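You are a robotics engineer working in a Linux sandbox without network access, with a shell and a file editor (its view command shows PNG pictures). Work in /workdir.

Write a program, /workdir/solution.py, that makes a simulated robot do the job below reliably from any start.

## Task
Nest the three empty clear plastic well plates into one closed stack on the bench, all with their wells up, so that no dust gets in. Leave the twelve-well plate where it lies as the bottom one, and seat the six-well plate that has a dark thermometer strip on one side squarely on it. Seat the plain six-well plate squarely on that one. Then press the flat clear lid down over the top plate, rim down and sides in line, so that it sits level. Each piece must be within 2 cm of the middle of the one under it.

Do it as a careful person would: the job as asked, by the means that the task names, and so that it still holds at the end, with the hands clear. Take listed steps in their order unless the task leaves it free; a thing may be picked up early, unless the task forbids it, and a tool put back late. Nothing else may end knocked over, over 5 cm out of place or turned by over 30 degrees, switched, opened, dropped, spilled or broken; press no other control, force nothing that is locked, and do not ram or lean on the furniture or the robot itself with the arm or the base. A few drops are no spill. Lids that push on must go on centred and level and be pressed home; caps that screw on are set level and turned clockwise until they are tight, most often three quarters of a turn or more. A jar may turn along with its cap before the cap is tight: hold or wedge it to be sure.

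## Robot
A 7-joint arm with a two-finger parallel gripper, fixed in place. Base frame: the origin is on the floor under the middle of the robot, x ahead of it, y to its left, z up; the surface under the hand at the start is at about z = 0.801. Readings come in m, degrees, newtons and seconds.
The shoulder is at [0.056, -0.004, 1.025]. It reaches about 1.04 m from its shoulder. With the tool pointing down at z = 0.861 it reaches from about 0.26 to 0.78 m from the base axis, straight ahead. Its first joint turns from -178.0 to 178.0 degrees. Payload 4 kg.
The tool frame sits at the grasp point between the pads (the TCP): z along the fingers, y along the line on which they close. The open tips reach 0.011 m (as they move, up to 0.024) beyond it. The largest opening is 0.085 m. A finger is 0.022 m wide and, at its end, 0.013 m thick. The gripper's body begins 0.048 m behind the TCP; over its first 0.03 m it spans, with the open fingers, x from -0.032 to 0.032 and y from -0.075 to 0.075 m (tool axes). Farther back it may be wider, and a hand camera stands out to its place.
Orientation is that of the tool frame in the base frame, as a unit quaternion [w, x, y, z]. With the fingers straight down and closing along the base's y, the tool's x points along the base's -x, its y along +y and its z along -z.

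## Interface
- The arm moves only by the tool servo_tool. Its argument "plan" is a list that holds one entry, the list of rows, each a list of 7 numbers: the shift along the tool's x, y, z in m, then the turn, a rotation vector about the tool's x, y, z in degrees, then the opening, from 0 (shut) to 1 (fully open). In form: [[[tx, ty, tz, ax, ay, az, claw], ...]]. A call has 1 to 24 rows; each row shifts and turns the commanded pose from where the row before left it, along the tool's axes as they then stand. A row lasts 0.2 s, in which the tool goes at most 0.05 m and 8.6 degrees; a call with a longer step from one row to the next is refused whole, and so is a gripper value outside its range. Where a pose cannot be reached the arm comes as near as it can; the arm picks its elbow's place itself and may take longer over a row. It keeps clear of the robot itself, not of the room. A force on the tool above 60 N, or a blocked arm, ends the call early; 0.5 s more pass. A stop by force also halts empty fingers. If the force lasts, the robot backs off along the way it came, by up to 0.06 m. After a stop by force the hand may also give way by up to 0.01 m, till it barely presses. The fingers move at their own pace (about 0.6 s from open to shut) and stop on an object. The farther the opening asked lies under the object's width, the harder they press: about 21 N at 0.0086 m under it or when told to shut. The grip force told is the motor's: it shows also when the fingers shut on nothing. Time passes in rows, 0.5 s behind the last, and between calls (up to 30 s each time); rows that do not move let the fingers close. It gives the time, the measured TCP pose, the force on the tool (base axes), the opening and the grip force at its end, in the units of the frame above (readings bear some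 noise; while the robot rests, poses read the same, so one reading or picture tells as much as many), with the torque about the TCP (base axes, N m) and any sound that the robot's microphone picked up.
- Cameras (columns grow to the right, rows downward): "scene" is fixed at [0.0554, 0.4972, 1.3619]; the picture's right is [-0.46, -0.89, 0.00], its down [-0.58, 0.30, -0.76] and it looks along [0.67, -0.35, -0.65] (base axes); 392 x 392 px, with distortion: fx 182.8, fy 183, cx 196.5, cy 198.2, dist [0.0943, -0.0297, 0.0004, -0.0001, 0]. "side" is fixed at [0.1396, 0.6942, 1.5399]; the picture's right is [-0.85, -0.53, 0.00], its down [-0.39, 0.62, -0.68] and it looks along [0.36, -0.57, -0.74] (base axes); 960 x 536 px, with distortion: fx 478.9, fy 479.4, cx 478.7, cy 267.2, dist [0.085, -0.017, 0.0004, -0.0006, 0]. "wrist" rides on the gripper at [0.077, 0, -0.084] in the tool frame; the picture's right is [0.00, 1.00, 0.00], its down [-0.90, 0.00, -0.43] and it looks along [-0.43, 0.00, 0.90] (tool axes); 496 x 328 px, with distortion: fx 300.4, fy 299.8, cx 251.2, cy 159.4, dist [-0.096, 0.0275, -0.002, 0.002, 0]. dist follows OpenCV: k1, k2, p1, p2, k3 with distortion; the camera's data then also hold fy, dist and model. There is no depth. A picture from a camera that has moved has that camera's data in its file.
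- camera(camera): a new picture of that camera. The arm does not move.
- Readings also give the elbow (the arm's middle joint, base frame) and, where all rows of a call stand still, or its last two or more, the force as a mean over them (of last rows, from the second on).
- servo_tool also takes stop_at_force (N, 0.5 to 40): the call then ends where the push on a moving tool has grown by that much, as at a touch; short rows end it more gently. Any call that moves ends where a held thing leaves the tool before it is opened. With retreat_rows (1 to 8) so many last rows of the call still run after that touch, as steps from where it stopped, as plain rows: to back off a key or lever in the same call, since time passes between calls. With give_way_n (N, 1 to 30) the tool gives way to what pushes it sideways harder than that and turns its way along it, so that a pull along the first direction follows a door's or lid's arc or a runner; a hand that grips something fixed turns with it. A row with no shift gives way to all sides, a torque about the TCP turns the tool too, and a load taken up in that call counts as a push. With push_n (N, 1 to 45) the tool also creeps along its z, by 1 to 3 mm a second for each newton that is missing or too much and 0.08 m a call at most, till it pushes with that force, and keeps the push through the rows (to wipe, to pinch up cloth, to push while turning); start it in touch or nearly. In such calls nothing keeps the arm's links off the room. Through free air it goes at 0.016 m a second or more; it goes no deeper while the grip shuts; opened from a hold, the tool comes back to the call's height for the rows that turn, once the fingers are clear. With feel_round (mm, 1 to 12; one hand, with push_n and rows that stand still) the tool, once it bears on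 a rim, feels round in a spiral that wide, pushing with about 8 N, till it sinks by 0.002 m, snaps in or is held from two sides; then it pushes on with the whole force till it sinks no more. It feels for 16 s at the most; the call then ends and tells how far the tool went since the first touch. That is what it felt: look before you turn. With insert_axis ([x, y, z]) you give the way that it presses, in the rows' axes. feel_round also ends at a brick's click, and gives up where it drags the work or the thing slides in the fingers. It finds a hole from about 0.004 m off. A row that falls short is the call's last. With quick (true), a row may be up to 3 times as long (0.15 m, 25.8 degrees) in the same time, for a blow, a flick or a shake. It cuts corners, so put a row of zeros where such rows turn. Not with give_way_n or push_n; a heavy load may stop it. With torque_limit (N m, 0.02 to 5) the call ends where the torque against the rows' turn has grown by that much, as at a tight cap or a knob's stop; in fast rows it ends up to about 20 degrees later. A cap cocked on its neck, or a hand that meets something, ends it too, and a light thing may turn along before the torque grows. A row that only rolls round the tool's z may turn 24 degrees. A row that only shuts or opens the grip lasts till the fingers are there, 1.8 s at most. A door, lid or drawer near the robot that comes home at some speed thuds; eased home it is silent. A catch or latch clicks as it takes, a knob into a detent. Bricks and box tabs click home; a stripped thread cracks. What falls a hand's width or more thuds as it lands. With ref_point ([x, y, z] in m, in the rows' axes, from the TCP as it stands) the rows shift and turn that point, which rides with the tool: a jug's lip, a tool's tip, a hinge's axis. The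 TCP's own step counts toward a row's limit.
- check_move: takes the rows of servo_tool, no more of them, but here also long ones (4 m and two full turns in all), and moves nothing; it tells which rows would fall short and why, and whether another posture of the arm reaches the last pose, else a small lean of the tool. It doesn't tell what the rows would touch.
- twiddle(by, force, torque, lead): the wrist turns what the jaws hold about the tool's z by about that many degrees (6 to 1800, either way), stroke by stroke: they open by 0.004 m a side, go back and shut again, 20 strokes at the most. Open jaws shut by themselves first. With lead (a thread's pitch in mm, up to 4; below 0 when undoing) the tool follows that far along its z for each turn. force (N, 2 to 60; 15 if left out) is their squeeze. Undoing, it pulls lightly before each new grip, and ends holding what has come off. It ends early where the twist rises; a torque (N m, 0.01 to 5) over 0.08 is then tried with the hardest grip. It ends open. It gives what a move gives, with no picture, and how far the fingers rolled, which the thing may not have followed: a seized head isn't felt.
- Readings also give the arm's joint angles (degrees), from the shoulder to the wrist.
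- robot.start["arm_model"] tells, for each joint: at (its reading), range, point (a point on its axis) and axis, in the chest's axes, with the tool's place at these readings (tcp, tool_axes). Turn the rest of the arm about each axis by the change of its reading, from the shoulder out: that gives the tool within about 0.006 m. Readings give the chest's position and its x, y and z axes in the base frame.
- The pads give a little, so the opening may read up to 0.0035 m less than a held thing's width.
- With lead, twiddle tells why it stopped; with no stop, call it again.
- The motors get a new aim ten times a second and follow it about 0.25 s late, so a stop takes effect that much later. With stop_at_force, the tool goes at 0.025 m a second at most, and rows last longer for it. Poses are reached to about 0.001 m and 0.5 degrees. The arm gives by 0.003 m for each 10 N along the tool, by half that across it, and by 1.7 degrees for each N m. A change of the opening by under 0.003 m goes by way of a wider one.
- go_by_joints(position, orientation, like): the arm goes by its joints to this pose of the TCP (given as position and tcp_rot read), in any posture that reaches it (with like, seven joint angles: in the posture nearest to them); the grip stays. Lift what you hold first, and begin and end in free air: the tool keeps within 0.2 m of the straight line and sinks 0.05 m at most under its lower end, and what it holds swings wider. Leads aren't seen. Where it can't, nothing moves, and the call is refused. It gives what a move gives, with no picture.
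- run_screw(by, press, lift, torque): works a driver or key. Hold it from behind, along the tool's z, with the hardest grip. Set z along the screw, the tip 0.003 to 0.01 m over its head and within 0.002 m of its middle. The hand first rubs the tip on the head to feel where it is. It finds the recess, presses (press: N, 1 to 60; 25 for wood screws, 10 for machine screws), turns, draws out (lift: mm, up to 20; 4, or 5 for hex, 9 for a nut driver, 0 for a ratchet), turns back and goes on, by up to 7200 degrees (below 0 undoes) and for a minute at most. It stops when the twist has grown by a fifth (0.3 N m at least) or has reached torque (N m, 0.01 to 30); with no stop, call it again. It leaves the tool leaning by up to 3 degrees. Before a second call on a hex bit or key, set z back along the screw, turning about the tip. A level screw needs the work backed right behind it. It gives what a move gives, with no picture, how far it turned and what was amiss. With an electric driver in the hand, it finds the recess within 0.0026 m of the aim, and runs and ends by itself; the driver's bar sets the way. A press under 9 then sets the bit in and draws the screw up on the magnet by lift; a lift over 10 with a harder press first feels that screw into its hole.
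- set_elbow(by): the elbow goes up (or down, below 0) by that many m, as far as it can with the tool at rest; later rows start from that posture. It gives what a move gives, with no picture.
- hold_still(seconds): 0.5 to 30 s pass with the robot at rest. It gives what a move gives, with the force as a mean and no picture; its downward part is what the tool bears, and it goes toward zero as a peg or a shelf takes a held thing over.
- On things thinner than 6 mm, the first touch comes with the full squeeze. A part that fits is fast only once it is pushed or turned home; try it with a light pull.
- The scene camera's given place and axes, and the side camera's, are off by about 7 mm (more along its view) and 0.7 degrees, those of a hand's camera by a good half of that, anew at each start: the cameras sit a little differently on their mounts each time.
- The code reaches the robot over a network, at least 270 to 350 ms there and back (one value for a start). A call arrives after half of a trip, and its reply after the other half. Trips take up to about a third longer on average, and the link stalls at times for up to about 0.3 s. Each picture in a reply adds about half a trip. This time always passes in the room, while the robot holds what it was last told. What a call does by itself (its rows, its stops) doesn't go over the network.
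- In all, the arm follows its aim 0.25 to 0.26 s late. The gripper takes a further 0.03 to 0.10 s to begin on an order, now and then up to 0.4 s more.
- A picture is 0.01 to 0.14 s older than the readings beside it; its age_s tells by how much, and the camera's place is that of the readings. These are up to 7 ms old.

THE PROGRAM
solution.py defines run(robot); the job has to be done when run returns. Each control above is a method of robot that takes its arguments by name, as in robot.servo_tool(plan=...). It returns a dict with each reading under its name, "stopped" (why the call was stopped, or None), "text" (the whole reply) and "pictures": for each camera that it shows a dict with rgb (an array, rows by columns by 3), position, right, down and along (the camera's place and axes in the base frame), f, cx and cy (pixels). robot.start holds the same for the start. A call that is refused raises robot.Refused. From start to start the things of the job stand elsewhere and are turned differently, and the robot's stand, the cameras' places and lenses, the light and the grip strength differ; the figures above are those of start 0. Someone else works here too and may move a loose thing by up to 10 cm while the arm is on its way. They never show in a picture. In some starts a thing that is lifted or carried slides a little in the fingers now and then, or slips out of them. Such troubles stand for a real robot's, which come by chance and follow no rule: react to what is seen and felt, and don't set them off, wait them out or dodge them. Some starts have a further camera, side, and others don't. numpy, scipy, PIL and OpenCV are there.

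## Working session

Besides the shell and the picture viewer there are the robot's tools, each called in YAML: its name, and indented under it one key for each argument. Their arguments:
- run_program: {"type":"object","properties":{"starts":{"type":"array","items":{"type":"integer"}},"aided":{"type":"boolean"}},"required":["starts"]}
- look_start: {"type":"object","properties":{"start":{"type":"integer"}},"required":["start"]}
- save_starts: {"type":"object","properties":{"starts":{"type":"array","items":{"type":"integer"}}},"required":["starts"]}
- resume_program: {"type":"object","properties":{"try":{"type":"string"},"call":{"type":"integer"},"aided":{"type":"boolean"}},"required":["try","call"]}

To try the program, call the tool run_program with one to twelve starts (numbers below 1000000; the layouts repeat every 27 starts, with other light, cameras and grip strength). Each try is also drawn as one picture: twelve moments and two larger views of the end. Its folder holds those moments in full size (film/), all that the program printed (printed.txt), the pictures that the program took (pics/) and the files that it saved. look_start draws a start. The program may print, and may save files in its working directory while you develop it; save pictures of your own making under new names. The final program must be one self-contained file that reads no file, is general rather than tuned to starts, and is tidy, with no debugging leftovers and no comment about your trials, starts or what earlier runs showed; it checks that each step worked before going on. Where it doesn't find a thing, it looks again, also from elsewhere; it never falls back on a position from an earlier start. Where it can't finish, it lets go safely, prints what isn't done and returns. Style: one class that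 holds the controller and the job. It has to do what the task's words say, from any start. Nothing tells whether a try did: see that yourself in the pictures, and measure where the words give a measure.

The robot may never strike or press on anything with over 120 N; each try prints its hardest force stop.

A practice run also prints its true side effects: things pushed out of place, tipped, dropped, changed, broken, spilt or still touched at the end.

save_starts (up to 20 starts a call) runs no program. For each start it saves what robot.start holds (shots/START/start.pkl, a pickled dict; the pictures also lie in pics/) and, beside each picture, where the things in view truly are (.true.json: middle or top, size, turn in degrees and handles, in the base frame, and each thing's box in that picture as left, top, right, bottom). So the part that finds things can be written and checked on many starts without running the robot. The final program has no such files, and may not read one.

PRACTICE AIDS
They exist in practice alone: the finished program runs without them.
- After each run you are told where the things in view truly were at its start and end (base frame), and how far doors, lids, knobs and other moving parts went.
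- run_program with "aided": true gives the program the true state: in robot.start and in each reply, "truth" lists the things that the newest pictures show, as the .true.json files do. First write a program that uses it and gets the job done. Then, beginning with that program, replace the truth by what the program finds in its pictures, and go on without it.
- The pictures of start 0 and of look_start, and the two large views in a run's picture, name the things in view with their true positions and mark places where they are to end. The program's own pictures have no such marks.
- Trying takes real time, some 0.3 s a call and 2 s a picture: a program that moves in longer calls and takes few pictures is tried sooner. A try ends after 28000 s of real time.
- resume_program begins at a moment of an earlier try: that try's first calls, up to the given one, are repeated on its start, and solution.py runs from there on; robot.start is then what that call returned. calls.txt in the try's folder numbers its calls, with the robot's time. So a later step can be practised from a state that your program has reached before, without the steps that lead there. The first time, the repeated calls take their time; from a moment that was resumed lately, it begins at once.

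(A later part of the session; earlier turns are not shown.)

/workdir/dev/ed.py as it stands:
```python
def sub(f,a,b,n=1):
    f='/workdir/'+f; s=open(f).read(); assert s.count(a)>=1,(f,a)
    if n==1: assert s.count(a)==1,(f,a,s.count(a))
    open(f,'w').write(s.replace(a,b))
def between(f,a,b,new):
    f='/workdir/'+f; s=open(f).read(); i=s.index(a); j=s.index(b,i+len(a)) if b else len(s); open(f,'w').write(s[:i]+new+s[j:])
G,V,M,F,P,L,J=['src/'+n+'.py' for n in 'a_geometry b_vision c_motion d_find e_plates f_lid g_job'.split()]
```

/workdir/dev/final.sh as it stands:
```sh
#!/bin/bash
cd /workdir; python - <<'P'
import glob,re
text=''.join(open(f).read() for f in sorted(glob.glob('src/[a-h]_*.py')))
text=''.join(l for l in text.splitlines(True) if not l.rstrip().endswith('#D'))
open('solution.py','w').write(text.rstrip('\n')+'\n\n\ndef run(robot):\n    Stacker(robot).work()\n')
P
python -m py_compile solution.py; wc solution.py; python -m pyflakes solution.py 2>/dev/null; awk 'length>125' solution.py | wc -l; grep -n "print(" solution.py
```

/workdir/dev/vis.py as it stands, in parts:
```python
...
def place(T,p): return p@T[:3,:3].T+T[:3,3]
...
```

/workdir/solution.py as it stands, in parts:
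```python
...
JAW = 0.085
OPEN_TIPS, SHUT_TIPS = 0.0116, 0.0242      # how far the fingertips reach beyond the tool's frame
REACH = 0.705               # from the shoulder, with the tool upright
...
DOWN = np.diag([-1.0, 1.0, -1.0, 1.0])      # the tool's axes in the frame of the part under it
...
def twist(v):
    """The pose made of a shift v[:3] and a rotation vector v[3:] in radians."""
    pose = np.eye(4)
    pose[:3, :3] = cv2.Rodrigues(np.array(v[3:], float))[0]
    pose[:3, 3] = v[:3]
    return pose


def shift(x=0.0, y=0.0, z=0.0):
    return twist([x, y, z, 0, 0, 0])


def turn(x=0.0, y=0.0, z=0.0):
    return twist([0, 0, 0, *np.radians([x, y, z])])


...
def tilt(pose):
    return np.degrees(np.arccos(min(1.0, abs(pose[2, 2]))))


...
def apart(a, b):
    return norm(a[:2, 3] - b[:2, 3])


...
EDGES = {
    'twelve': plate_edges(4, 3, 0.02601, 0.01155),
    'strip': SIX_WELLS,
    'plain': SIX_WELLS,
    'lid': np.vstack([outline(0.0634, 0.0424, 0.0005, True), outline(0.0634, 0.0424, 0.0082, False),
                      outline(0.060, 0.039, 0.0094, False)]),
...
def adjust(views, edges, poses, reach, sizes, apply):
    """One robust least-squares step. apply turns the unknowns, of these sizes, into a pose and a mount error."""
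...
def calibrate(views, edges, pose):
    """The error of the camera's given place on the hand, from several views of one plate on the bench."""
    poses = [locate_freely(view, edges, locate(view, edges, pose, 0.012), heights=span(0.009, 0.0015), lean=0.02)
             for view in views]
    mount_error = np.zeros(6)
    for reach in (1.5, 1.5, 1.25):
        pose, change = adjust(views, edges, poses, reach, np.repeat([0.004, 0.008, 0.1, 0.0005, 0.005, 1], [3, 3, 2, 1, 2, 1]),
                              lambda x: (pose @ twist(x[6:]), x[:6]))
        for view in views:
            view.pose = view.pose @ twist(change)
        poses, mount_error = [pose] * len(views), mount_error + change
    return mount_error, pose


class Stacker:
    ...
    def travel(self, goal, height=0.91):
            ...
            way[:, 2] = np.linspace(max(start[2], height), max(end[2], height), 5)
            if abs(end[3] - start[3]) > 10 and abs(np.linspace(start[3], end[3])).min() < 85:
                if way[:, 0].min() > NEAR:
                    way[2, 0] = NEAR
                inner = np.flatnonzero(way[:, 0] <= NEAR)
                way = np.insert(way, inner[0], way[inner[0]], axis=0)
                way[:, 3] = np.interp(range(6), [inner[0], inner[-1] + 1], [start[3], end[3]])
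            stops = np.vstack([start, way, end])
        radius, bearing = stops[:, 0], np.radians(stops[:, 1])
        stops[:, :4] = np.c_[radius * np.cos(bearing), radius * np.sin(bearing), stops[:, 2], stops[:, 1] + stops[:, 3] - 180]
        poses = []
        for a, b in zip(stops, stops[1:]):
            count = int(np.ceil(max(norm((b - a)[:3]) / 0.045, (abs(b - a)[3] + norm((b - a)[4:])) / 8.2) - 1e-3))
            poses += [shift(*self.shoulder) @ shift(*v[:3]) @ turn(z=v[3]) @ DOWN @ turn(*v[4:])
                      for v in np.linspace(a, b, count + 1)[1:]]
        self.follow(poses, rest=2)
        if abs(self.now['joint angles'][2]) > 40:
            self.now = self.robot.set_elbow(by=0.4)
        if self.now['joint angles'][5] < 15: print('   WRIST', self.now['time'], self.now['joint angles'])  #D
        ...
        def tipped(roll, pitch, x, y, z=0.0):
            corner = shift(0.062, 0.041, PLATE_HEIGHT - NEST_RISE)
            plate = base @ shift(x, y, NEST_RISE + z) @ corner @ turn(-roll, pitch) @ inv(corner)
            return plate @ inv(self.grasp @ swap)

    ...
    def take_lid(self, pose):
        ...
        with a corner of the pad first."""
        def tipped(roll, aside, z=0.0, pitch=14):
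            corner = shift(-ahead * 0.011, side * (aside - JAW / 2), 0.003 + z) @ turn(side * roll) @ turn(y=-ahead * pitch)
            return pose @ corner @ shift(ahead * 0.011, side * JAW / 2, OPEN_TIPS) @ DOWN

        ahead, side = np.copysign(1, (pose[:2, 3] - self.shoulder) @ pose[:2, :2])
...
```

```bash
cd /workdir; cp -r src src_bak6; dev/final.sh; awk 'length>120 {print FILENAME": "FNR": "length": "$0}' solution.py; cat dev/dbg.py; cat dev/quiet.py; cat runs/057_start134/calls.txt | sed -n 1,400p | awk '$0 ~ /24[5-9]\.|25[0-3]\./' | cut -c1-250
```

```text
 1090  6916 55849 solution.py
3
1067:                print(f'Trying again: {trouble}.')
1080:            print('The stack is closed.')
1083:            print(f'Not finished, since {trouble}. Not on the stack: {missing}.')
solution.py: 438: 127:         pose, change = adjust(views, edges, poses, reach, np.repeat([0.004, 0.008, 0.1, 0.0005, 0.005, 1], [3, 3, 2, 1, 2, 1]),
solution.py: 555: 128:             way[:, 0], way[:, 1] = np.clip(abs(line), 0.27, max(REACH - 0.015, end[0] * (tilt(goal) > 3))), np.angle(line, True)
solution.py: 565: 126:         stops[:, :4] = np.c_[radius * np.cos(bearing), radius * np.sin(bearing), stops[:, 2], stops[:, 1] + stops[:, 3] - 180]
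solution.py: 664: 122:             self.hints = [hint for hint in self.hints if EDGES[hint[1]] is not EDGES[name] or apart(hint[2], pose) > 0.03]
solution.py: 865: 121:         laying = ((3, 1.7, 0.0012, 0.0012), (3, 1.7, -0.0005, -0.0005), (3, 0, -0.004, -0.001), (0, 0, -0.0045, -0.0045))
solution.py: 912: 124:             corner = shift(-ahead * 0.011, side * (aside - JAW / 2), 0.003 + z) @ turn(side * roll) @ turn(y=-ahead * pitch)
solution.py: 1021: 123:         near = self.upset and not self.held and name in self.place and apart(self.place[name], self.place['twelve']) < 0.15


import pickle, time
np.set_printoptions(suppress=True,precision=2,linewidth=170)
NAMES={'six-well plate with thermometer strip':'strip','twelve-well plate':'twelve','six-well plate':'plain','well plate lid':'lid'}
class Spy:
    def __init__(s,r): s.r=r; s.start=r.start; s.Refused=r.Refused; s.truth={}; s.n=0; s.calls=0; s.tag='v'; s.note(r.start)
    def note(s,x):
        t=x.get('truth') or []
        for y in (t.get('things',[]) if isinstance(t,dict) else t):
            if y['name'] in NAMES: s.truth[NAMES[y['name']]]=y
        if 'position' in x: s.last=x
        return x
    def camera(s,camera):
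        x=s.note(s.r.camera(camera=camera)); s.calls+=1
        if camera=='wrist':
            pickle.dump(dict(x['pictures'][camera],truth=dict(s.truth),seen=[NAMES[y['name']] for y in (x.get('truth') or []) if y['name'] in NAMES] if isinstance(x.get('truth'),list) else None,tcp=s.last['position'],rot=s.last['tcp_rot'],w=s.last['gripper_width']),open(f'{s.n:03d}_{s.tag}.pkl','wb')); s.n+=1
        return x
    def __getattr__(s,k):
        def f(**kw):
            s.calls+=1; return s.note(getattr(s.r,k)(**kw))
        return f
def tpose(t): return shift(*t['centre'][:2],t['foot_top_z'][0])@turn(z=t['yaw'])
def xy(T): return np.array([T[0,3]*1000,T[1,3]*1000,T[2,3]*1000,heading(T)]).round(1)
def log(s,tag,ref=None):
    ref=s.aim if ref is None else ref; d=parts_of(DOWN@inv(ref)@s.tool()@DOWN)*[1e3,1e3,1e3,1,1,1]; R=(ref@DOWN)[:3,:3]
    print('%5.0f %-8s'%(s.now['time'],tag),d.round(1),'F',(s.force()@R).round(1),'M',(np.array(s.now['moment'])@R).round(2),'w %.1f'%(s.now['gripper_width']*1e3),'STOP' if s.now['stopped'] else '',*[s.now[k] for k in s.now if 'sound' in k or 'heard' in k])
def told(s,*names):
    t=s.robot.truth
    print('      TRUE',*['%s %s %s t%s %s'%(n,np.round(np.array(t[n]['centre'])*1e3).astype(int),t[n]['yaw'],t[n]['tilt'],t[n]['foot_top_z']) for n in names if n in t])
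def snap(s,tag):
    st=dict(call=s.robot.calls,mount=s.mount,mount_error=s.mount_error,place=s.place,stack=s.stack,upset=s.upset,held=s.held,grasp=s.grasp,aim=s.aim,opening=s.opening,shoulder=s.shoulder,hints=s.hints)
    pickle.dump(st,open('snap_%s.st'%tag,'wb')); print('SNAP',tag,s.robot.calls)
def restore(robot):
    import base64
    st=pickle.loads(base64.b64decode(STATE)); r=Spy(robot); r.calls=st.pop('call'); s=Stacker.__new__(Stacker); s.__dict__.update(st)
    s.robot=r; s.now=r.hold_still(seconds=0.5); s.views=deque(maxlen=12); s.stations=cycle(s.survey_spots()); s.corners=cycle((0,180)); s.upset=st.get("upset"); s.plain_darkness=.2; return s
try: Stacker.log=log; Stacker.told=told; Stacker.snap=snap
except NameError: pass
import builtins
def print(*a):
    t=' '.join(str(x) for x in a)
    with open('log.txt','a') as f: f.write(t+'\n')
    if t.startswith(('Trying','Not fin','The stack')): builtins.print(t)
def run(robot):
    s=Stacker(Spy(robot)); s.work(); s.view(); s.told(*TITLES)
134 246.4 s servo_tool
135 247.8 s servo_tool
136 251.3 s servo_tool
137 253.5 s servo_tool
138 253.8 s camera
```

```bash
cd /workdir; cat > /tmp/e1.py <<'E'
exec(open('dev/ed.py').read())
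sub(V,"""    mount_error = np.zeros(6)
    for reach in (1.5, 1.5, 1.25):
        pose, change = adjust(views, edges, poses, reach, np.repeat([0.004, 0.008, 0.1, 0.0005, 0.005, 1], [3, 3, 2, 1, 2, 1]),
                              lambda x: (pose @ twist(x[6:]), x[:6]))
""","""    mount_error, sizes = np.zeros(6), np.repeat([0.004, 0.008, 0.1, 0.0005, 0.005, 1], [3, 3, 2, 1, 2, 1])
    for reach in (1.5, 1.5, 1.25):
        pose, change = adjust(views, edges, poses, reach, sizes, lambda x: (pose @ twist(x[6:]), x[:6]))
""")
sub(M,"""            way[:, 0], way[:, 1] = np.clip(abs(line), 0.27, max(REACH - 0.015, end[0] * (tilt(goal) > 3))), np.angle(line, True)
""","""            way[:, 0] = np.clip(abs(line), 0.27, max(REACH - 0.015, end[0] * (tilt(goal) > 3)))
            way[:, 1] = np.angle(line, deg=True)
""")
sub(M,"""        radius, bearing = stops[:, 0], np.radians(stops[:, 1])
        stops[:, :4] = np.c_[radius * np.cos(bearing), radius * np.sin(bearing), stops[:, 2], stops[:, 1] + stops[:, 3] - 180]
""","""        radius, bearing, z, roll = stops[:, :4].T
        places = radius * np.exp(1j * np.radians(bearing))
        stops[:, :4] = np.c_[places.real, places.imag, z, bearing + roll - 180]
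""")
sub(F,"""            self.hints = [hint for hint in self.hints if EDGES[hint[1]] is not EDGES[name] or apart(hint[2], pose) > 0.03]
""","""            self.hints = [hint for hint in self.hints
                          if EDGES[hint[1]] is not EDGES[name] or apart(hint[2], pose) > 0.03]
""")
sub(P,"""        laying = ((3, 1.7, 0.0012, 0.0012), (3, 1.7, -0.0005, -0.0005), (3, 0, -0.004, -0.001), (0, 0, -0.0045, -0.0045))
""","""        laying = ((3, 1.7, 0.0012, 0.0012), (3, 1.7, -0.0005, -0.0005),
                  (3, 0, -0.004, -0.001), (0, 0, -0.0045, -0.0045))
""")
sub(L,"""        def tipped(roll, aside, z=0.0, pitch=14):
            corner = shift(-ahead * 0.011, side * (aside - JAW / 2), 0.003 + z) @ turn(side * roll) @ turn(y=-ahead * pitch)
            return pose @ corner @ shift(ahead * 0.011, side * JAW / 2, OPEN_TIPS) @ DOWN
""","""        def tipped(roll, aside, z=0.0):
            corner = shift(-ahead * 0.011, side * (aside - JAW / 2), 0.003 + z)
            lean = turn(x=side * roll) @ turn(y=-ahead * 14)
            return pose @ corner @ lean @ shift(ahead * 0.011, side * JAW / 2, OPEN_TIPS) @ DOWN
""")
sub(L,"""        near = self.upset and not self.held and name in self.place and apart(self.place[name], self.place['twelve']) < 0.15
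""","""        loose = self.upset and not self.held and name in self.place
        near = loose and apart(self.place[name], self.place['twelve']) < 0.15
""")
E
python /tmp/e1.py; dev/final.sh;  awk 'length>120' solution.py
```

```text
 1095  6924 55927 solution.py
0
1072:                print(f'Trying again: {trouble}.')
1085:            print('The stack is closed.')
1088:            print(f'Not finished, since {trouble}. Not on the stack: {missing}.')
```

run_program:
  starts: [2000,2001,2002,2003,2004,2005,2006,2007,2008,2009,2010,2011]

```text
start 2000: the program ran to its end; ended at 278 s after 140 calls; force stops 0; side effects: none; picture: runs/058_start2000/film.png
truly, at the start (base frame, m): six-well plate with thermometer strip middle [0.483, 0.509, 0.81], turned -61.0 degrees; twelve-well plate middle [0.494, 0.078, 0.81], turned -171.0 degrees; six-well plate middle [0.666, 0.139, 0.81], turned 46.0 degrees; well plate lid middle [0.687, -0.174, 0.805], turned -109.0 degrees
truly, at the end (base frame, m): six-well plate with thermometer strip middle [0.489, 0.079, 0.828], turned 9.0 degrees; twelve-well plate middle [0.489, 0.08, 0.81], turned -171.0 degrees; six-well plate middle [0.489, 0.08, 0.846], turned -171.0 degrees; well plate lid middle [0.488, 0.079, 0.854], turned -171.0 degrees; labeller power switch middle [0.621, 0.267, 0.839], turned to 60.0 degrees (shut 0.0, open 60.0); reset button middle [0.595, 0.293, 0.834], slid to -0.0 (shut 0.0, open 0.004); feed button middle [0.569, 0.319, 0.834], slid to -0.0 (shut 0.0, open 0.004); apply button middle [0.542, 0.346, 0.834], slid to -0.0 (shut 0.0, open 0.004)
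truly, parts that move: apply button slides from 0 (shut) to 4 (open) mm: -0 at the start, -0 to -0 on the way, -0 at the end; feed button slides from 0 (shut) to 4 (open) mm: -0 at the start, -0 to -0 on the way, -0 at the end; reset button slides from 0 (shut) to 4 (open) mm: -0 at the start, -0 to -0 on the way, -0 at the end; labeller power switch turns from 0 (shut) to 60 (open) degrees: 60 at the start, 60 to 60 on the way, 60 at the end; print head lever turns from 0 (shut) to 85 (open) degrees: -0 at the start, -0 to -0 on the way, -0 at the end; printer cover turns from 0 (shut) to 165 (open) degrees: -0 at the start, -0 to -0 on the way, -0 at the end; read button slides from 0 (shut) to 4 (open) mm: -0 at the start, -0 to -0 on the way, -0 at the end; liner rewind knob turns from 0 (shut) to 360 (open) degrees: 0 at the start, 0 to 0 on the way, 0 at the end
The stack is closed.

start 2001: the program ran to its end; ended at 326 s after 159 calls; force stops 0; side effects: none; picture: runs/058_start2001/film.png
truly, at the start (base frame, m): six-well plate with thermometer strip middle [0.531, 0.454, 0.81], turned 27.0 degrees; twelve-well plate middle [0.551, 0.136, 0.81], turned 165.0 degrees; six-well plate middle [0.721, 0.098, 0.81], turned -126.0 degrees; well plate lid middle [0.746, -0.147, 0.805], turned 149.0 degrees; labeller power switch middle [0.657, 0.231, 0.839], turned to 60.0 degrees (shut 0.0, open 60.0); reset button middle [0.631, 0.258, 0.834], slid to -0.0 (shut 0.0, open 0.004); feed button middle [0.604, 0.284, 0.834], slid to -0.0 (shut 0.0, open 0.004); apply button middle [0.578, 0.311, 0.834], slid to -0.0 (shut 0.0, open 0.004)
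truly, at the end (base frame, m): six-well plate with thermometer strip middle [0.553, 0.142, 0.828], turned -14.0 degrees; twelve-well plate middle [0.553, 0.142, 0.81], turned 166.0 degrees; six-well plate middle [0.553, 0.142, 0.846], turned -14.0 degrees; well plate lid middle [0.553, 0.142, 0.854], turned 166.0 degrees; reset button middle [0.631, 0.258, 0.834], slid to -0.0 (shut 0.0, open 0.004); labeller power switch middle [0.657, 0.231, 0.839], turned to 60.0 degrees (shut 0.0, open 60.0); feed button middle [0.604, 0.284, 0.834], slid to -0.0 (shut 0.0, open 0.004); apply button middle [0.578, 0.311, 0.834], slid to -0.0 (shut 0.0, open 0.004); printer cover middle [0.679, 0.485, 1.012], turned to -0.0 degrees (shut 0.0, open 165.0)
truly, parts that move: labeller power switch turns from 0 (shut) to 60 (open) degrees: 60 at the start, 60 to 60 on the way, 60 at the end; reset button slides from 0 (shut) to 4 (open) mm: -0 at the start, -0 to -0 on the way, -0 at the end; feed button slides from 0 (shut) to 4 (open) mm: -0 at the start, -0 to -0 on the way, -0 at the end; apply button slides from 0 (shut) to 4 (open) mm: -0 at the start, -0 to -0 on the way, -0 at the end; print head lever turns from 0 (shut) to 85 (open) degrees: -0 at the start, -0 to -0 on the way, -0 at the end; printer cover turns from 0 (shut) to 165 (open) degrees: -0 at the start, -0 to -0 on the way, -0 at the end; liner rewind knob turns from 0 (shut) to 360 (open) degrees: 0 at the start, 0 to 0 on the way, 0 at the end; ribbon supply knob turns from 0 (shut) to 360 (open) degrees: 0 at the start, 0 to 0 on the way, 0 at the end
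The stack is closed.

start 2002: the program ran to its end; ended at 366 s after 184 calls; force stops 0; side effects: none; picture: runs/058_start2002/film.png
truly, at the start (base frame, m): six-well plate with thermometer strip middle [0.464, 0.432, 0.81], turned 118.0 degrees; twelve-well plate middle [0.484, 0.058, 0.81], turned 131.0 degrees; six-well plate middle [0.671, 0.089, 0.81], turned -127.0 degrees; well plate lid middle [0.677, -0.161, 0.805], turned 5.0 degrees; labeller power switch middle [0.621, 0.196, 0.839], turned to 60.0 degrees (shut 0.0, open 60.0); reset button middle [0.595, 0.222, 0.834], slid to -0.0 (shut 0.0, open 0.004); feed button middle [0.569, 0.249, 0.834], slid to -0.0 (shut 0.0, open 0.004); apply button middle [0.542, 0.275, 0.834], slid to -0.0 (shut 0.0, open 0.004)
truly, at the end (base frame, m): six-well plate with thermometer strip middle [0.48, 0.059, 0.828], turned 132.0 degrees; twelve-well plate middle [0.48, 0.059, 0.81], turned 132.0 degrees; six-well plate middle [0.48, 0.059, 0.846], turned -48.0 degrees; well plate lid middle [0.479, 0.059, 0.854], turned 132.0 degrees; labeller power switch middle [0.621, 0.196, 0.839], turned to 60.0 degrees (shut 0.0, open 60.0); reset button middle [0.595, 0.222, 0.834], slid to -0.0 (shut 0.0, open 0.004); feed button middle [0.569, 0.249, 0.834], slid to -0.0 (shut 0.0, open 0.004); apply button middle [0.542, 0.275, 0.834], slid to -0.0 (shut 0.0, open 0.004); printer cover middle [0.644, 0.45, 1.012], turned to -0.0 degrees (shut 0.0, open 165.0)
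truly, parts that move: labeller power switch turns from 0 (shut) to 60 (open) degrees: 60 at the start, 60 to 60 on the way, 60 at the end; reset button slides from 0 (shut) to 4 (open) mm: -0 at the start, -0 to -0 on the way, -0 at the end; feed button slides from 0 (shut) to 4 (open) mm: -0 at the start, -0 to -0 on the way, -0 at the end; apply button slides from 0 (shut) to 4 (open) mm: -0 at the start, -0 to -0 on the way, -0 at the end; print head lever turns from 0 (shut) to 85 (open) degrees: -0 at the start, -0 to -0 on the way, -0 at the end; printer cover turns from 0 (shut) to 165 (open) degrees: -0 at the start, -0 to -0 on the way, -0 at the end; ribbon take-up knob turns from 0 (shut) to 360 (open) degrees: 0 at the start, 0 to 0 on the way, 0 at the end; print head slides from 0 (shut) to 10 (open) mm: -0 at the start, -0 to -0 on the way, -0 at the end
Trying again: the move was stopped: stopped in row 18: the held thing left the tool; the commanded pose is now the measured one.
The stack is closed.

start 2003: the program ran to its end; ended at 273 s after 135 calls; force stops 0; side effects: none; picture: runs/058_start2003/film.png
truly, at the start (base frame, m): six-well plate with thermometer strip middle [0.373, 0.419, 0.81], turned 61.0 degrees; twelve-well plate middle [0.429, -0.003, 0.81], turned 115.0 degrees; six-well plate middle [0.632, 0.084, 0.81], turned 73.0 degrees; well plate lid middle [0.652, -0.157, 0.805], turned 111.0 degrees; labeller power switch middle [0.586, 0.231, 0.839], turned to 60.0 degrees (shut 0.0, open 60.0); reset button middle [0.56, 0.258, 0.834], slid to -0.0 (shut 0.0, open 0.004); feed button middle [0.533, 0.284, 0.834], slid to -0.0 (shut 0.0, open 0.004)
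truly, at the end (base frame, m): six-well plate with thermometer strip middle [0.428, -0.011, 0.828], turned -66.0 degrees; twelve-well plate middle [0.428, -0.011, 0.81], turned 114.0 degrees; six-well plate middle [0.428, -0.01, 0.846], turned 114.0 degrees; well plate lid middle [0.427, -0.01, 0.854], turned 114.0 degrees; labeller power switch middle [0.586, 0.231, 0.839], turned to 60.0 degrees (shut 0.0, open 60.0); reset button middle [0.56, 0.258, 0.834], slid to -0.0 (shut 0.0, open 0.004); feed button middle [0.533, 0.284, 0.834], slid to -0.0 (shut 0.0, open 0.004); apply button middle [0.507, 0.311, 0.834], slid to -0.0 (shut 0.0, open 0.004); read button middle [0.873, -0.12, 0.814], slid to -0.0 (shut 0.0, open 0.004)
truly, parts that move: labeller power switch turns from 0 (shut) to 60 (open) degrees: 60 at the start, 60 to 60 on the way, 60 at the end; reset button slides from 0 (shut) to 4 (open) mm: -0 at the start, -0 to -0 on the way, -0 at the end; feed button slides from 0 (shut) to 4 (open) mm: -0 at the start, -0 to -0 on the way, -0 at the end; apply button slides from 0 (shut) to 4 (open) mm: -0 at the start, -0 to -0 on the way, -0 at the end; print head lever turns from 0 (shut) to 85 (open) degrees: -0 at the start, -0 to -0 on the way, -0 at the end; printer cover turns from 0 (shut) to 165 (open) degrees: -0 at the start, -0 to -0 on the way, -0 at the end; ribbon take-up knob turns from 0 (shut) to 360 (open) degrees: 0 at the start, 0 to 0 on the way, 0 at the end; ribbon supply knob turns from 0 (shut) to 360 (open) degrees: 0 at the start, 0 to 0 on the way, 0 at the end
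The stack is closed.

start 2004: the program ran to its end; ended at 308 s after 153 calls; force stops 0; side effects: none; picture: runs/058_start2004/film.png
truly, at the start (base frame, m): six-well plate with thermometer strip middle [0.563, 0.458, 0.81], turned -119.0 degrees; twelve-well plate middle [0.57, 0.123, 0.81], turned 133.0 degrees; six-well plate middle [0.722, 0.164, 0.81], turned -115.0 degrees; well plate lid middle [0.745, -0.083, 0.805], turned -37.0 degrees; apply button middle [0.613, 0.346, 0.834], slid to -0.0 (shut 0.0, open 0.004); feed button middle [0.639, 0.32, 0.834], slid to -0.0 (shut 0.0, open 0.004); reset button middle [0.666, 0.293, 0.834], slid to -0.0 (shut 0.0, open 0.004); labeller power switch middle [0.692, 0.267, 0.839], turned to 60.0 degrees (shut 0.0, open 60.0); printer cover middle [0.714, 0.521, 1.012], turned to -0.0 degrees (shut 0.0, open 165.0); print head lever middle [0.571, 0.631, 0.994], turned to -0.0 degrees (shut 0.0, open 85.0); ribbon supply knob middle [0.711, 0.597, 1.054], turned to 0.0 degrees (shut 0.0, open 360.0); liner rewind knob middle [0.745, 0.563, 0.916], turned to 0.0 degrees (shut 0.0, open 360.0); label reel middle [0.8, 0.529, 1.012], turned -45.0 degrees; ribbon take-up knob middle [0.644, 0.661, 1.053], turned to 0.0 degrees (shut 0.0, open 360.0)
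truly, at the end (base frame, m): six-well plate with thermometer strip middle [0.576, 0.129, 0.828], turned -46.0 degrees; twelve-well plate middle [0.576, 0.129, 0.81], turned 134.0 degrees; six-well plate middle [0.576, 0.129, 0.846], turned -46.0 degrees; well plate lid middle [0.577, 0.129, 0.854], turned -46.0 degrees; labeller power switch middle [0.692, 0.267, 0.839], turned to 60.0 degrees (shut 0.0, open 60.0); reset button middle [0.666, 0.293, 0.834], slid to -0.0 (shut 0.0, open 0.004); feed button middle [0.639, 0.32, 0.834], slid to -0.0 (shut 0.0, open 0.004); apply button middle [0.613, 0.346, 0.834], slid to -0.0 (shut 0.0, open 0.004)
truly, parts that move: apply button slides from 0 (shut) to 4 (open) mm: -0 at the start, -0 to -0 on the way, -0 at the end; feed button slides from 0 (shut) to 4 (open) mm: -0 at the start, -0 to -0 on the way, -0 at the end; reset button slides from 0 (shut) to 4 (open) mm: -0 at the start, -0 to -0 on the way, -0 at the end; labeller power switch turns from 0 (shut) to 60 (open) degrees: 60 at the start, 60 to 60 on the way, 60 at the end; printer cover turns from 0 (shut) to 165 (open) degrees: -0 at the start, -0 to -0 on the way, -0 at the end; print head lever turns from 0 (shut) to 85 (open) degrees: -0 at the start, -0 to -0 on the way, -0 at the end; ribbon supply knob turns from 0 (shut) to 360 (open) degrees: 0 at the start, 0 to 0 on the way, 0 at the end; liner rewind knob turns from 0 (shut) to 360 (open) degrees: 0 at the start, 0 to 0 on the way, 0 at the end
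The stack is closed.

start 2005: the program ran to its end; ended at 312 s after 157 calls; force stops 0; side effects: none; picture: runs/058_start2005/film.png
truly, at the start (base frame, m): six-well plate with thermometer strip middle [0.482, 0.474, 0.81], turned 92.0 degrees; twelve-well plate middle [0.346, 0.287, 0.81], turned 6.0 degrees; six-well plate middle [0.721, 0.153, 0.81], turned 28.0 degrees; well plate lid middle [0.53, 0.113, 0.805], turned -64.0 degrees; feed button middle [0.639, 0.32, 0.834], slid to -0.0 (shut 0.0, open 0.004); apply button middle [0.613, 0.346, 0.834], slid to -0.0 (shut 0.0, open 0.004); reset button middle [0.666, 0.293, 0.834], slid to -0.0 (shut 0.0, open 0.004); labeller power switch middle [0.692, 0.267, 0.839], turned to 60.0 degrees (shut 0.0, open 60.0)
truly, at the end (base frame, m): six-well plate with thermometer strip middle [0.34, 0.284, 0.828], turned -174.0 degrees; twelve-well plate middle [0.34, 0.284, 0.81], turned 6.0 degrees; six-well plate middle [0.34, 0.284, 0.846], turned -174.0 degrees; well plate lid middle [0.339, 0.283, 0.854], turned 6.0 degrees; apply button middle [0.613, 0.346, 0.834], slid to -0.0 (shut 0.0, open 0.004); feed button middle [0.639, 0.32, 0.834], slid to -0.0 (shut 0.0, open 0.004); reset button middle [0.666, 0.293, 0.834], slid to -0.0 (shut 0.0, open 0.004); labeller power switch middle [0.692, 0.267, 0.839], turned to 60.0 degrees (shut 0.0, open 60.0); print head lever middle [0.571, 0.631, 0.994], turned to -0.0 degrees (shut 0.0, open 85.0); printer cover middle [0.714, 0.521, 1.012], turned to -0.0 degrees (shut 0.0, open 165.0); ribbon take-up knob middle [0.644, 0.661, 1.053], turned to 0.0 degrees (shut 0.0, open 360.0); ribbon supply knob middle [0.711, 0.597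, 1.054], turned to 0.0 degrees (shut 0.0, open 360.0)
truly, parts that move: feed button slides from 0 (shut) to 4 (open) mm: -0 at the start, -0 to -0 on the way, -0 at the end; apply button slides from 0 (shut) to 4 (open) mm: -0 at the start, -0 to -0 on the way, -0 at the end; reset button slides from 0 (shut) to 4 (open) mm: -0 at the start, -0 to -0 on the way, -0 at the end; labeller power switch turns from 0 (shut) to 60 (open) degrees: 60 at the start, 60 to 60 on the way, 60 at the end; print head lever turns from 0 (shut) to 85 (open) degrees: -0 at the start, -0 to -0 on the way, -0 at the end; printer cover turns from 0 (shut) to 165 (open) degrees: -0 at the start, -0 to -0 on the way, -0 at the end; read button slides from 0 (shut) to 4 (open) mm: -0 at the start, -0 to -0 on the way, -0 at the end; liner rewind knob turns from 0 (shut) to 360 (open) degrees: 0 at the start, 0 to 0 on the way, 0 at the end
The stack is closed.

start 2006: the program ran to its end; ended at 440 s after 228 calls; force stops 0; side effects: none; picture: runs/058_start2006/film.png
truly, at the start (base frame, m): six-well plate with thermometer strip middle [0.518, 0.527, 0.81], turned -23.0 degrees; twelve-well plate middle [0.276, 0.36, 0.81], turned -43.0 degrees; six-well plate middle [0.704, 0.193, 0.81], turned -147.0 degrees; well plate lid middle [0.771, -0.08, 0.805], turned 26.0 degrees; apply button middle [0.578, 0.381, 0.834], slid to -0.0 (shut 0.0, open 0.004); feed button middle [0.604, 0.355, 0.834], slid to -0.0 (shut 0.0, open 0.004); reset button middle [0.631, 0.328, 0.834], slid to -0.0 (shut 0.0, open 0.004); labeller power switch middle [0.657, 0.302, 0.839], turned to 60.0 degrees (shut 0.0, open 60.0); printer cover middle [0.679, 0.556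, 1.012], turned to -0.0 degrees (shut 0.0, open 165.0); print head lever middle [0.535, 0.666, 0.994], turned to -0.0 degrees (shut 0.0, open 85.0); ribbon supply knob middle [0.676, 0.632, 1.054], turned to 0.0 degrees (shut 0.0, open 360.0); ribbon take-up knob middle [0.608, 0.697, 1.053], turned to 0.0 degrees (shut 0.0, open 360.0); liner rewind knob middle [0.71, 0.599, 0.916], turned to 0.0 degrees (shut 0.0, open 360.0); label reel middle [0.765, 0.565, 1.012], turned -45.0 degrees; print head middle [0.596, 0.714, 0.961], slid to -0.0 (shut 0.0, open 0.01)
truly, at the end (base frame, m): six-well plate with thermometer strip middle [0.269, 0.359, 0.828], turned -43.0 degrees; twelve-well plate middle [0.269, 0.359, 0.81], turned -43.0 degrees; six-well plate middle [0.269, 0.359, 0.846], turned -43.0 degrees; well plate lid middle [0.27, 0.358, 0.854], turned 137.0 degrees; apply button middle [0.578, 0.381, 0.834], slid to -0.0 (shut 0.0, open 0.004); feed button middle [0.604, 0.355, 0.834], slid to -0.0 (shut 0.0, open 0.004); print head lever middle [0.535, 0.666, 0.994], turned to -0.0 degrees (shut 0.0, open 85.0); reset button middle [0.631, 0.328, 0.834], slid to -0.0 (shut 0.0, open 0.004); labeller power switch middle [0.657, 0.302, 0.839], turned to 60.0 degrees (shut 0.0, open 60.0); printer cover middle [0.679, 0.556, 1.012], turned to -0.0 degrees (shut 0.0, open 165.0)
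truly, parts that move: apply button slides from 0 (shut) to 4 (open) mm: -0 at the start, -0 to -0 on the way, -0 at the end; feed button slides from 0 (shut) to 4 (open) mm: -0 at the start, -0 to -0 on the way, -0 at the end; reset button slides from 0 (shut) to 4 (open) mm: -0 at the start, -0 to -0 on the way, -0 at the end; labeller power switch turns from 0 (shut) to 60 (open) degrees: 60 at the start, 60 to 60 on the way, 60 at the end; printer cover turns from 0 (shut) to 165 (open) degrees: -0 at the start, -0 to -0 on the way, -0 at the end; print head lever turns from 0 (shut) to 85 (open) degrees: -0 at the start, -0 to -0 on the way, -0 at the end; ribbon supply knob turns from 0 (shut) to 360 (open) degrees: 0 at the start, 0 to 0 on the way, 0 at the end; ribbon take-up knob turns from 0 (shut) to 360 (open) degrees: 0 at the start, 0 to 0 on the way, 0 at the end
Trying again: the move was stopped: stopped in row 7: the held thing left the tool; the commanded pose is now the measured one.
Trying again: the move was stopped: stopped in row 8: the held thing left the tool; the commanded pose is now the measured one.
Trying again: the move was stopped: stopped in row 12: the held thing left the tool; the commanded pose is now the measured one.
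The stack is closed.

start 2007: the program ran to its end; ended at 299 s after 150 calls; force stops 0; side effects: none; picture: runs/058_start2007/film.png
truly, at the start (base frame, m): six-well plate with thermometer strip middle [0.478, 0.488, 0.811], turned -42.0 degrees; twelve-well plate middle [0.409, 0.087, 0.81], turned 142.0 degrees; six-well plate middle [0.487, 0.29, 0.81], turned 134.0 degrees; well plate lid middle [0.629, -0.136, 0.805], turned 158.0 degrees; apply button middle [0.507, 0.381, 0.834], slid to -0.0 (shut 0.0, open 0.004); feed button middle [0.534, 0.355, 0.834], slid to -0.0 (shut 0.0, open 0.004); reset button middle [0.56, 0.328, 0.834], slid to -0.0 (shut 0.0, open 0.004); labeller power switch middle [0.586, 0.302, 0.839], turned to 60.0 degrees (shut 0.0, open 60.0); printer cover middle [0.608, 0.556, 1.012], turned to -0.0 degrees (shut 0.0, open 165.0); print head lever middle [0.465, 0.666, 0.994], turned to -0.0 degrees (shut 0.0, open 85.0); ribbon supply knob middle [0.605, 0.632, 1.054], turned to 0.0 degrees (shut 0.0, open 360.0); liner rewind knob middle [0.639, 0.598, 0.916], turned to 0.0 degrees (shut 0.0, open 360.0); label reel middle [0.694, 0.564, 1.012], turned -45.0 degrees
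truly, at the end (base frame, m): six-well plate with thermometer strip middle [0.407, 0.086, 0.828], turned -38.0 degrees; twelve-well plate middle [0.407, 0.086, 0.81], turned 142.0 degrees; six-well plate middle [0.407, 0.086, 0.846], turned 142.0 degrees; well plate lid middle [0.406, 0.087, 0.854], turned 142.0 degrees; labeller power switch middle [0.586, 0.302, 0.839], turned to 60.0 degrees (shut 0.0, open 60.0); reset button middle [0.56, 0.328, 0.834], slid to -0.0 (shut 0.0, open 0.004); feed button middle [0.534, 0.355, 0.834], slid to -0.0 (shut 0.0, open 0.004); apply button middle [0.507, 0.381, 0.834], slid to -0.0 (shut 0.0, open 0.004); read button middle [0.873, -0.049, 0.814], slid to -0.0 (shut 0.0, open 0.004)
truly, parts that move: apply button slides from 0 (shut) to 4 (open) mm: -0 at the start, -0 to -0 on the way, -0 at the end; feed button slides from 0 (shut) to 4 (open) mm: -0 at the start, -0 to -0 on the way, -0 at the end; reset button slides from 0 (shut) to 4 (open) mm: -0 at the start, -0 to -0 on the way, -0 at the end; labeller power switch turns from 0 (shut) to 60 (open) degrees: 60 at the start, 60 to 60 on the way, 60 at the end; printer cover turns from 0 (shut) to 165 (open) degrees: -0 at the start, -0 to -0 on the way, -0 at the end; print head lever turns from 0 (shut) to 85 (open) degrees: -0 at the start, -0 to -0 on the way, -0 at the end; ribbon supply knob turns from 0 (shut) to 360 (open) degrees: 0 at the start, 0 to 0 on the way, 0 at the end; liner rewind knob turns from 0 (shut) to 360 (open) degrees: 0 at the start, 0 to 0 on the way, 0 at the end
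Trying again: the lid did not come up with the fingers.
The stack is closed.

start 2008: the program ran to its end; ended at 346 s after 172 calls; force stops 0; side effects: none; picture: runs/058_start2008/film.png
truly, at the start (base frame, m): six-well plate with thermometer strip middle [0.402, 0.524, 0.81], turned 143.0 degrees; twelve-well plate middle [0.345, 0.226, 0.81], turned 129.0 degrees; six-well plate middle [0.669, 0.189, 0.81], turned -113.0 degrees; well plate lid middle [0.707, -0.14, 0.805], turned -171.0 degrees; print head lever middle [0.535, 0.666, 0.994], turned to -0.0 degrees (shut 0.0, open 85.0); apply button middle [0.578, 0.381, 0.834], slid to -0.0 (shut 0.0, open 0.004)
truly, at the end (base frame, m): six-well plate with thermometer strip middle [0.342, 0.229, 0.828], turned 130.0 degrees; twelve-well plate middle [0.342, 0.229, 0.81], turned 130.0 degrees; six-well plate middle [0.342, 0.229, 0.846], turned -50.0 degrees; well plate lid middle [0.342, 0.228, 0.854], turned -50.0 degrees; apply button middle [0.578, 0.381, 0.834], slid to -0.0 (shut 0.0, open 0.004); feed button middle [0.604, 0.355, 0.834], slid to -0.0 (shut 0.0, open 0.004); reset button middle [0.631, 0.328, 0.834], slid to -0.0 (shut 0.0, open 0.004); labeller power switch middle [0.657, 0.302, 0.839], turned to 60.0 degrees (shut 0.0, open 60.0); printer cover middle [0.679, 0.556, 1.012], turned to -0.0 degrees (shut 0.0, open 165.0); print head lever middle [0.535, 0.666, 0.994], turned to -0.0 degrees (shut 0.0, open 85.0); ribbon supply knob middle [0.676, 0.632, 1.054], turned to 0.0 degrees (shut 0.0, open 360.0); liner rewind knob middle [0.71, 0.599, 0.916], turned to 0.0 degrees (shut 0.0, open 360.0)
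truly, parts that move: print head lever turns from 0 (shut) to 85 (open) degrees: -0 at the start, -0 to -0 on the way, -0 at the end; apply button slides from 0 (shut) to 4 (open) mm: -0 at the start, -0 to -0 on the way, -0 at the end; feed button slides from 0 (shut) to 4 (open) mm: -0 at the start, -0 to -0 on the way, -0 at the end; reset button slides from 0 (shut) to 4 (open) mm: -0 at the start, -0 to -0 on the way, -0 at the end; labeller power switch turns from 0 (shut) to 60 (open) degrees: 60 at the start, 60 to 60 on the way, 60 at the end; printer cover turns from 0 (shut) to 165 (open) degrees: -0 at the start, -0 to -0 on the way, -0 at the end; read button slides from 0 (shut) to 4 (open) mm: -0 at the start, -0 to -0 on the way, -0 at the end; liner rewind knob turns from 0 (shut) to 360 (open) degrees: 0 at the start, 0 to 0 on the way, 0 at the end
The stack is closed.

start 2009: the program ran to its end; ended at 304 s after 156 calls; force stops 0; side effects: none; picture: runs/058_start2009/film.png
truly, at the start (base frame, m): six-well plate with thermometer strip middle [0.495, 0.357, 0.811], turned -42.0 degrees; twelve-well plate middle [0.415, 0.183, 0.81], turned -151.0 degrees; six-well plate middle [0.617, 0.096, 0.81], turned 142.0 degrees; well plate lid middle [0.462, 0.002, 0.805], turned -118.0 degrees; labeller power switch middle [0.621, 0.196, 0.839], turned to 60.0 degrees (shut 0.0, open 60.0); reset button middle [0.595, 0.222, 0.834], slid to -0.0 (shut 0.0, open 0.004); feed button middle [0.569, 0.249, 0.834], slid to -0.0 (shut 0.0, open 0.004)
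truly, at the end (base frame, m): six-well plate with thermometer strip middle [0.409, 0.178, 0.828], turned -152.0 degrees; twelve-well plate middle [0.409, 0.178, 0.81], turned -152.0 degrees; six-well plate middle [0.409, 0.178, 0.846], turned 28.0 degrees; well plate lid middle [0.408, 0.177, 0.854], turned -152.0 degrees; apply button middle [0.542, 0.275, 0.834], slid to -0.0 (shut 0.0, open 0.004); feed button middle [0.569, 0.249, 0.834], slid to -0.0 (shut 0.0, open 0.004); reset button middle [0.595, 0.222, 0.834], slid to -0.0 (shut 0.0, open 0.004); labeller power switch middle [0.621, 0.196, 0.839], turned to 60.0 degrees (shut 0.0, open 60.0); printer cover middle [0.644, 0.45, 1.012], turned to -0.0 degrees (shut 0.0, open 165.0); print head lever middle [0.5, 0.56, 0.994], turned to -0.0 degrees (shut 0.0, open 85.0); liner rewind knob middle [0.674, 0.493, 0.916], turned to 0.0 degrees (shut 0.0, open 360.0); ribbon supply knob middle [0.64, 0.526, 1.054], turned to 0.0 degrees (shut 0.0, open 360.0); label reel middle [0.73, 0.458, 1.012], turned -45.0 degrees; ribbon take-up knob middle [0.573, 0.59, 1.053], turned to 0.0 degrees (shut 0.0, open 360.0); print head middle [0.561, 0.608, 0.961], slid to -0.0 (shut 0.0, open 0.01)
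truly, parts that move: labeller power switch turns from 0 (shut) to 60 (open) degrees: 60 at the start, 60 to 60 on the way, 60 at the end; reset button slides from 0 (shut) to 4 (open) mm: -0 at the start, -0 to -0 on the way, -0 at the end; feed button slides from 0 (shut) to 4 (open) mm: -0 at the start, -0 to -0 on the way, -0 at the end; apply button slides from 0 (shut) to 4 (open) mm: -0 at the start, -0 to -0 on the way, -0 at the end; print head lever turns from 0 (shut) to 85 (open) degrees: -0 at the start, -0 to -0 on the way, -0 at the end; printer cover turns from 0 (shut) to 165 (open) degrees: -0 at the start, -0 to -0 on the way, -0 at the end; ribbon take-up knob turns from 0 (shut) to 360 (open) degrees: 0 at the start, 0 to 0 on the way, 0 at the end; print head slides from 0 (shut) to 10 (open) mm: -0 at the start, -0 to -0 on the way, -0 at the end
The stack is closed.

start 2010: the program ran to its end; ended at 295 s after 148 calls; force stops 0; side effects: none; picture: runs/058_start2010/film.png
truly, at the start (base frame, m): six-well plate with thermometer strip middle [0.295, 0.455, 0.81], turned 36.0 degrees; twelve-well plate middle [0.319, 0.161, 0.81], turned -119.0 degrees; six-well plate middle [0.589, 0.13, 0.81], turned -35.0 degrees; well plate lid middle [0.476, -0.008, 0.805], turned 28.0 degrees; apply button middle [0.507, 0.311, 0.834], slid to -0.0 (shut 0.0, open 0.004); print head lever middle [0.465, 0.595, 0.994], turned to -0.0 degrees (shut 0.0, open 85.0); feed button middle [0.533, 0.284, 0.834], slid to -0.0 (shut 0.0, open 0.004); reset button middle [0.56, 0.258, 0.834], slid to -0.0 (shut 0.0, open 0.004); printer cover middle [0.608, 0.485, 1.012], turned to -0.0 degrees (shut 0.0, open 165.0); ribbon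 take-up knob middle [0.538, 0.626, 1.053], turned to 0.0 degrees (shut 0.0, open 360.0); labeller power switch middle [0.586, 0.231, 0.839], turned to 60.0 degrees (shut 0.0, open 60.0); ribbon supply knob middle [0.605, 0.562, 1.054], turned to 0.0 degrees (shut 0.0, open 360.0)
truly, at the end (base frame, m): six-well plate with thermometer strip middle [0.315, 0.159, 0.828], turned -120.0 degrees; twelve-well plate middle [0.315, 0.159, 0.81], turned -120.0 degrees; six-well plate middle [0.315, 0.159, 0.846], turned 60.0 degrees; well plate lid middle [0.314, 0.159, 0.854], turned 60.0 degrees; apply button middle [0.507, 0.311, 0.834], slid to -0.0 (shut 0.0, open 0.004); feed button middle [0.533, 0.284, 0.834], slid to -0.0 (shut 0.0, open 0.004); reset button middle [0.56, 0.258, 0.834], slid to -0.0 (shut 0.0, open 0.004); labeller power switch middle [0.586, 0.231, 0.839], turned to 60.0 degrees (shut 0.0, open 60.0); printer cover middle [0.608, 0.485, 1.012], turned to -0.0 degrees (shut 0.0, open 165.0); print head lever middle [0.465, 0.595, 0.994], turned to -0.0 degrees (shut 0.0, open 85.0); liner rewind knob middle [0.639, 0.528, 0.916], turned to 0.0 degrees (shut 0.0, open 360.0); label reel middle [0.694, 0.494, 1.012], turned -45.0 degrees; ribbon supply knob middle [0.605, 0.562, 1.054], turned to 0.0 degrees (shut 0.0, open 360.0); ribbon take-up knob middle [0.538, 0.626, 1.053], turned to 0.0 degrees (shut 0.0, open 360.0)
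truly, parts that move: apply button slides from 0 (shut) to 4 (open) mm: -0 at the start, -0 to -0 on the way, -0 at the end; print head lever turns from 0 (shut) to 85 (open) degrees: -0 at the start, -0 to -0 on the way, -0 at the end; feed button slides from 0 (shut) to 4 (open) mm: -0 at the start, -0 to -0 on the way, -0 at the end; reset button slides from 0 (shut) to 4 (open) mm: -0 at the start, -0 to -0 on the way, -0 at the end; printer cover turns from 0 (shut) to 165 (open) degrees: -0 at the start, -0 to -0 on the way, -0 at the end; ribbon take-up knob turns from 0 (shut) to 360 (open) degrees: 0 at the start, 0 to 0 on the way, 0 at the end; labeller power switch turns from 0 (shut) to 60 (open) degrees: 60 at the start, 60 to 60 on the way, 60 at the end; ribbon supply knob turns from 0 (shut) to 360 (open) degrees: 0 at the start, 0 to 0 on the way, 0 at the end
The stack is closed.

start 2011: the program ran to its end; ended at 341 s after 161 calls; force stops 0; side effects: none; picture: runs/058_start2011/film.png
truly, at the start (base frame, m): six-well plate with thermometer strip middle [0.364, 0.513, 0.81], turned -167.0 degrees; twelve-well plate middle [0.274, 0.246, 0.81], turned -122.0 degrees; six-well plate middle [0.676, 0.192, 0.811], turned -113.0 degrees; well plate lid middle [0.706, -0.092, 0.805], turned -92.0 degrees; labeller power switch middle [0.621, 0.267, 0.839], turned to 60.0 degrees (shut 0.0, open 60.0); reset button middle [0.595, 0.293, 0.834], slid to -0.0 (shut 0.0, open 0.004); feed button middle [0.569, 0.319, 0.834], slid to -0.0 (shut 0.0, open 0.004); apply button middle [0.542, 0.346, 0.834], slid to -0.0 (shut 0.0, open 0.004)
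truly, at the end (base frame, m): six-well plate with thermometer strip middle [0.269, 0.245, 0.828], turned 58.0 degrees; twelve-well plate middle [0.269, 0.245, 0.81], turned -122.0 degrees; six-well plate middle [0.269, 0.245, 0.846], turned 58.0 degrees; well plate lid middle [0.268, 0.245, 0.854], turned -122.0 degrees; apply button middle [0.542, 0.346, 0.834], slid to -0.0 (shut 0.0, open 0.004); feed button middle [0.569, 0.319, 0.834], slid to -0.0 (shut 0.0, open 0.004); reset button middle [0.595, 0.293, 0.834], slid to -0.0 (shut 0.0, open 0.004); labeller power switch middle [0.621, 0.267, 0.839], turned to 60.0 degrees (shut 0.0, open 60.0); print head lever middle [0.5, 0.631, 0.994], turned to -0.0 degrees (shut 0.0, open 85.0); printer cover middle [0.644, 0.521, 1.012], turned to -0.0 degrees (shut 0.0, open 165.0); ribbon supply knob middle [0.64, 0.597, 1.054], turned to 0.0 degrees (shut 0.0, open 360.0); ribbon take-up knob middle [0.573, 0.661, 1.053], turned to 0.0 degrees (shut 0.0, open 360.0); print head middle [0.561, 0.678, 0.961], slid to -0.0 (shut 0.0, open 0.01); liner rewind knob middle [0.674, 0.563, 0.916], turned to 0.0 degrees (shut 0.0, open 360.0); label reel middle [0.73, 0.529, 1.012], turned -45.0 degrees
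truly, parts that move: labeller power switch turns from 0 (shut) to 60 (open) degrees: 60 at the start, 60 to 60 on the way, 60 at the end; reset button slides from 0 (shut) to 4 (open) mm: -0 at the start, -0 to -0 on the way, -0 at the end; feed button slides from 0 (shut) to 4 (open) mm: -0 at the start, -0 to -0 on the way, -0 at the end; apply button slides from 0 (shut) to 4 (open) mm: -0 at the start, -0 to -0 on the way, -0 at the end; print head lever turns from 0 (shut) to 85 (open) degrees: -0 at the start, -0 to -0 on the way, -0 at the end; printer cover turns from 0 (shut) to 165 (open) degrees: -0 at the start, -0 to -0 on the way, -0 at the end; read button slides from 0 (shut) to 4 (open) mm: -0 at the start, -0 to -0 on the way, -0 at the end; liner rewind knob turns from 0 (shut) to 360 (open) degrees: 0 at the start, 0 to 0 on the way, 0 at the end
The stack is closed.
```

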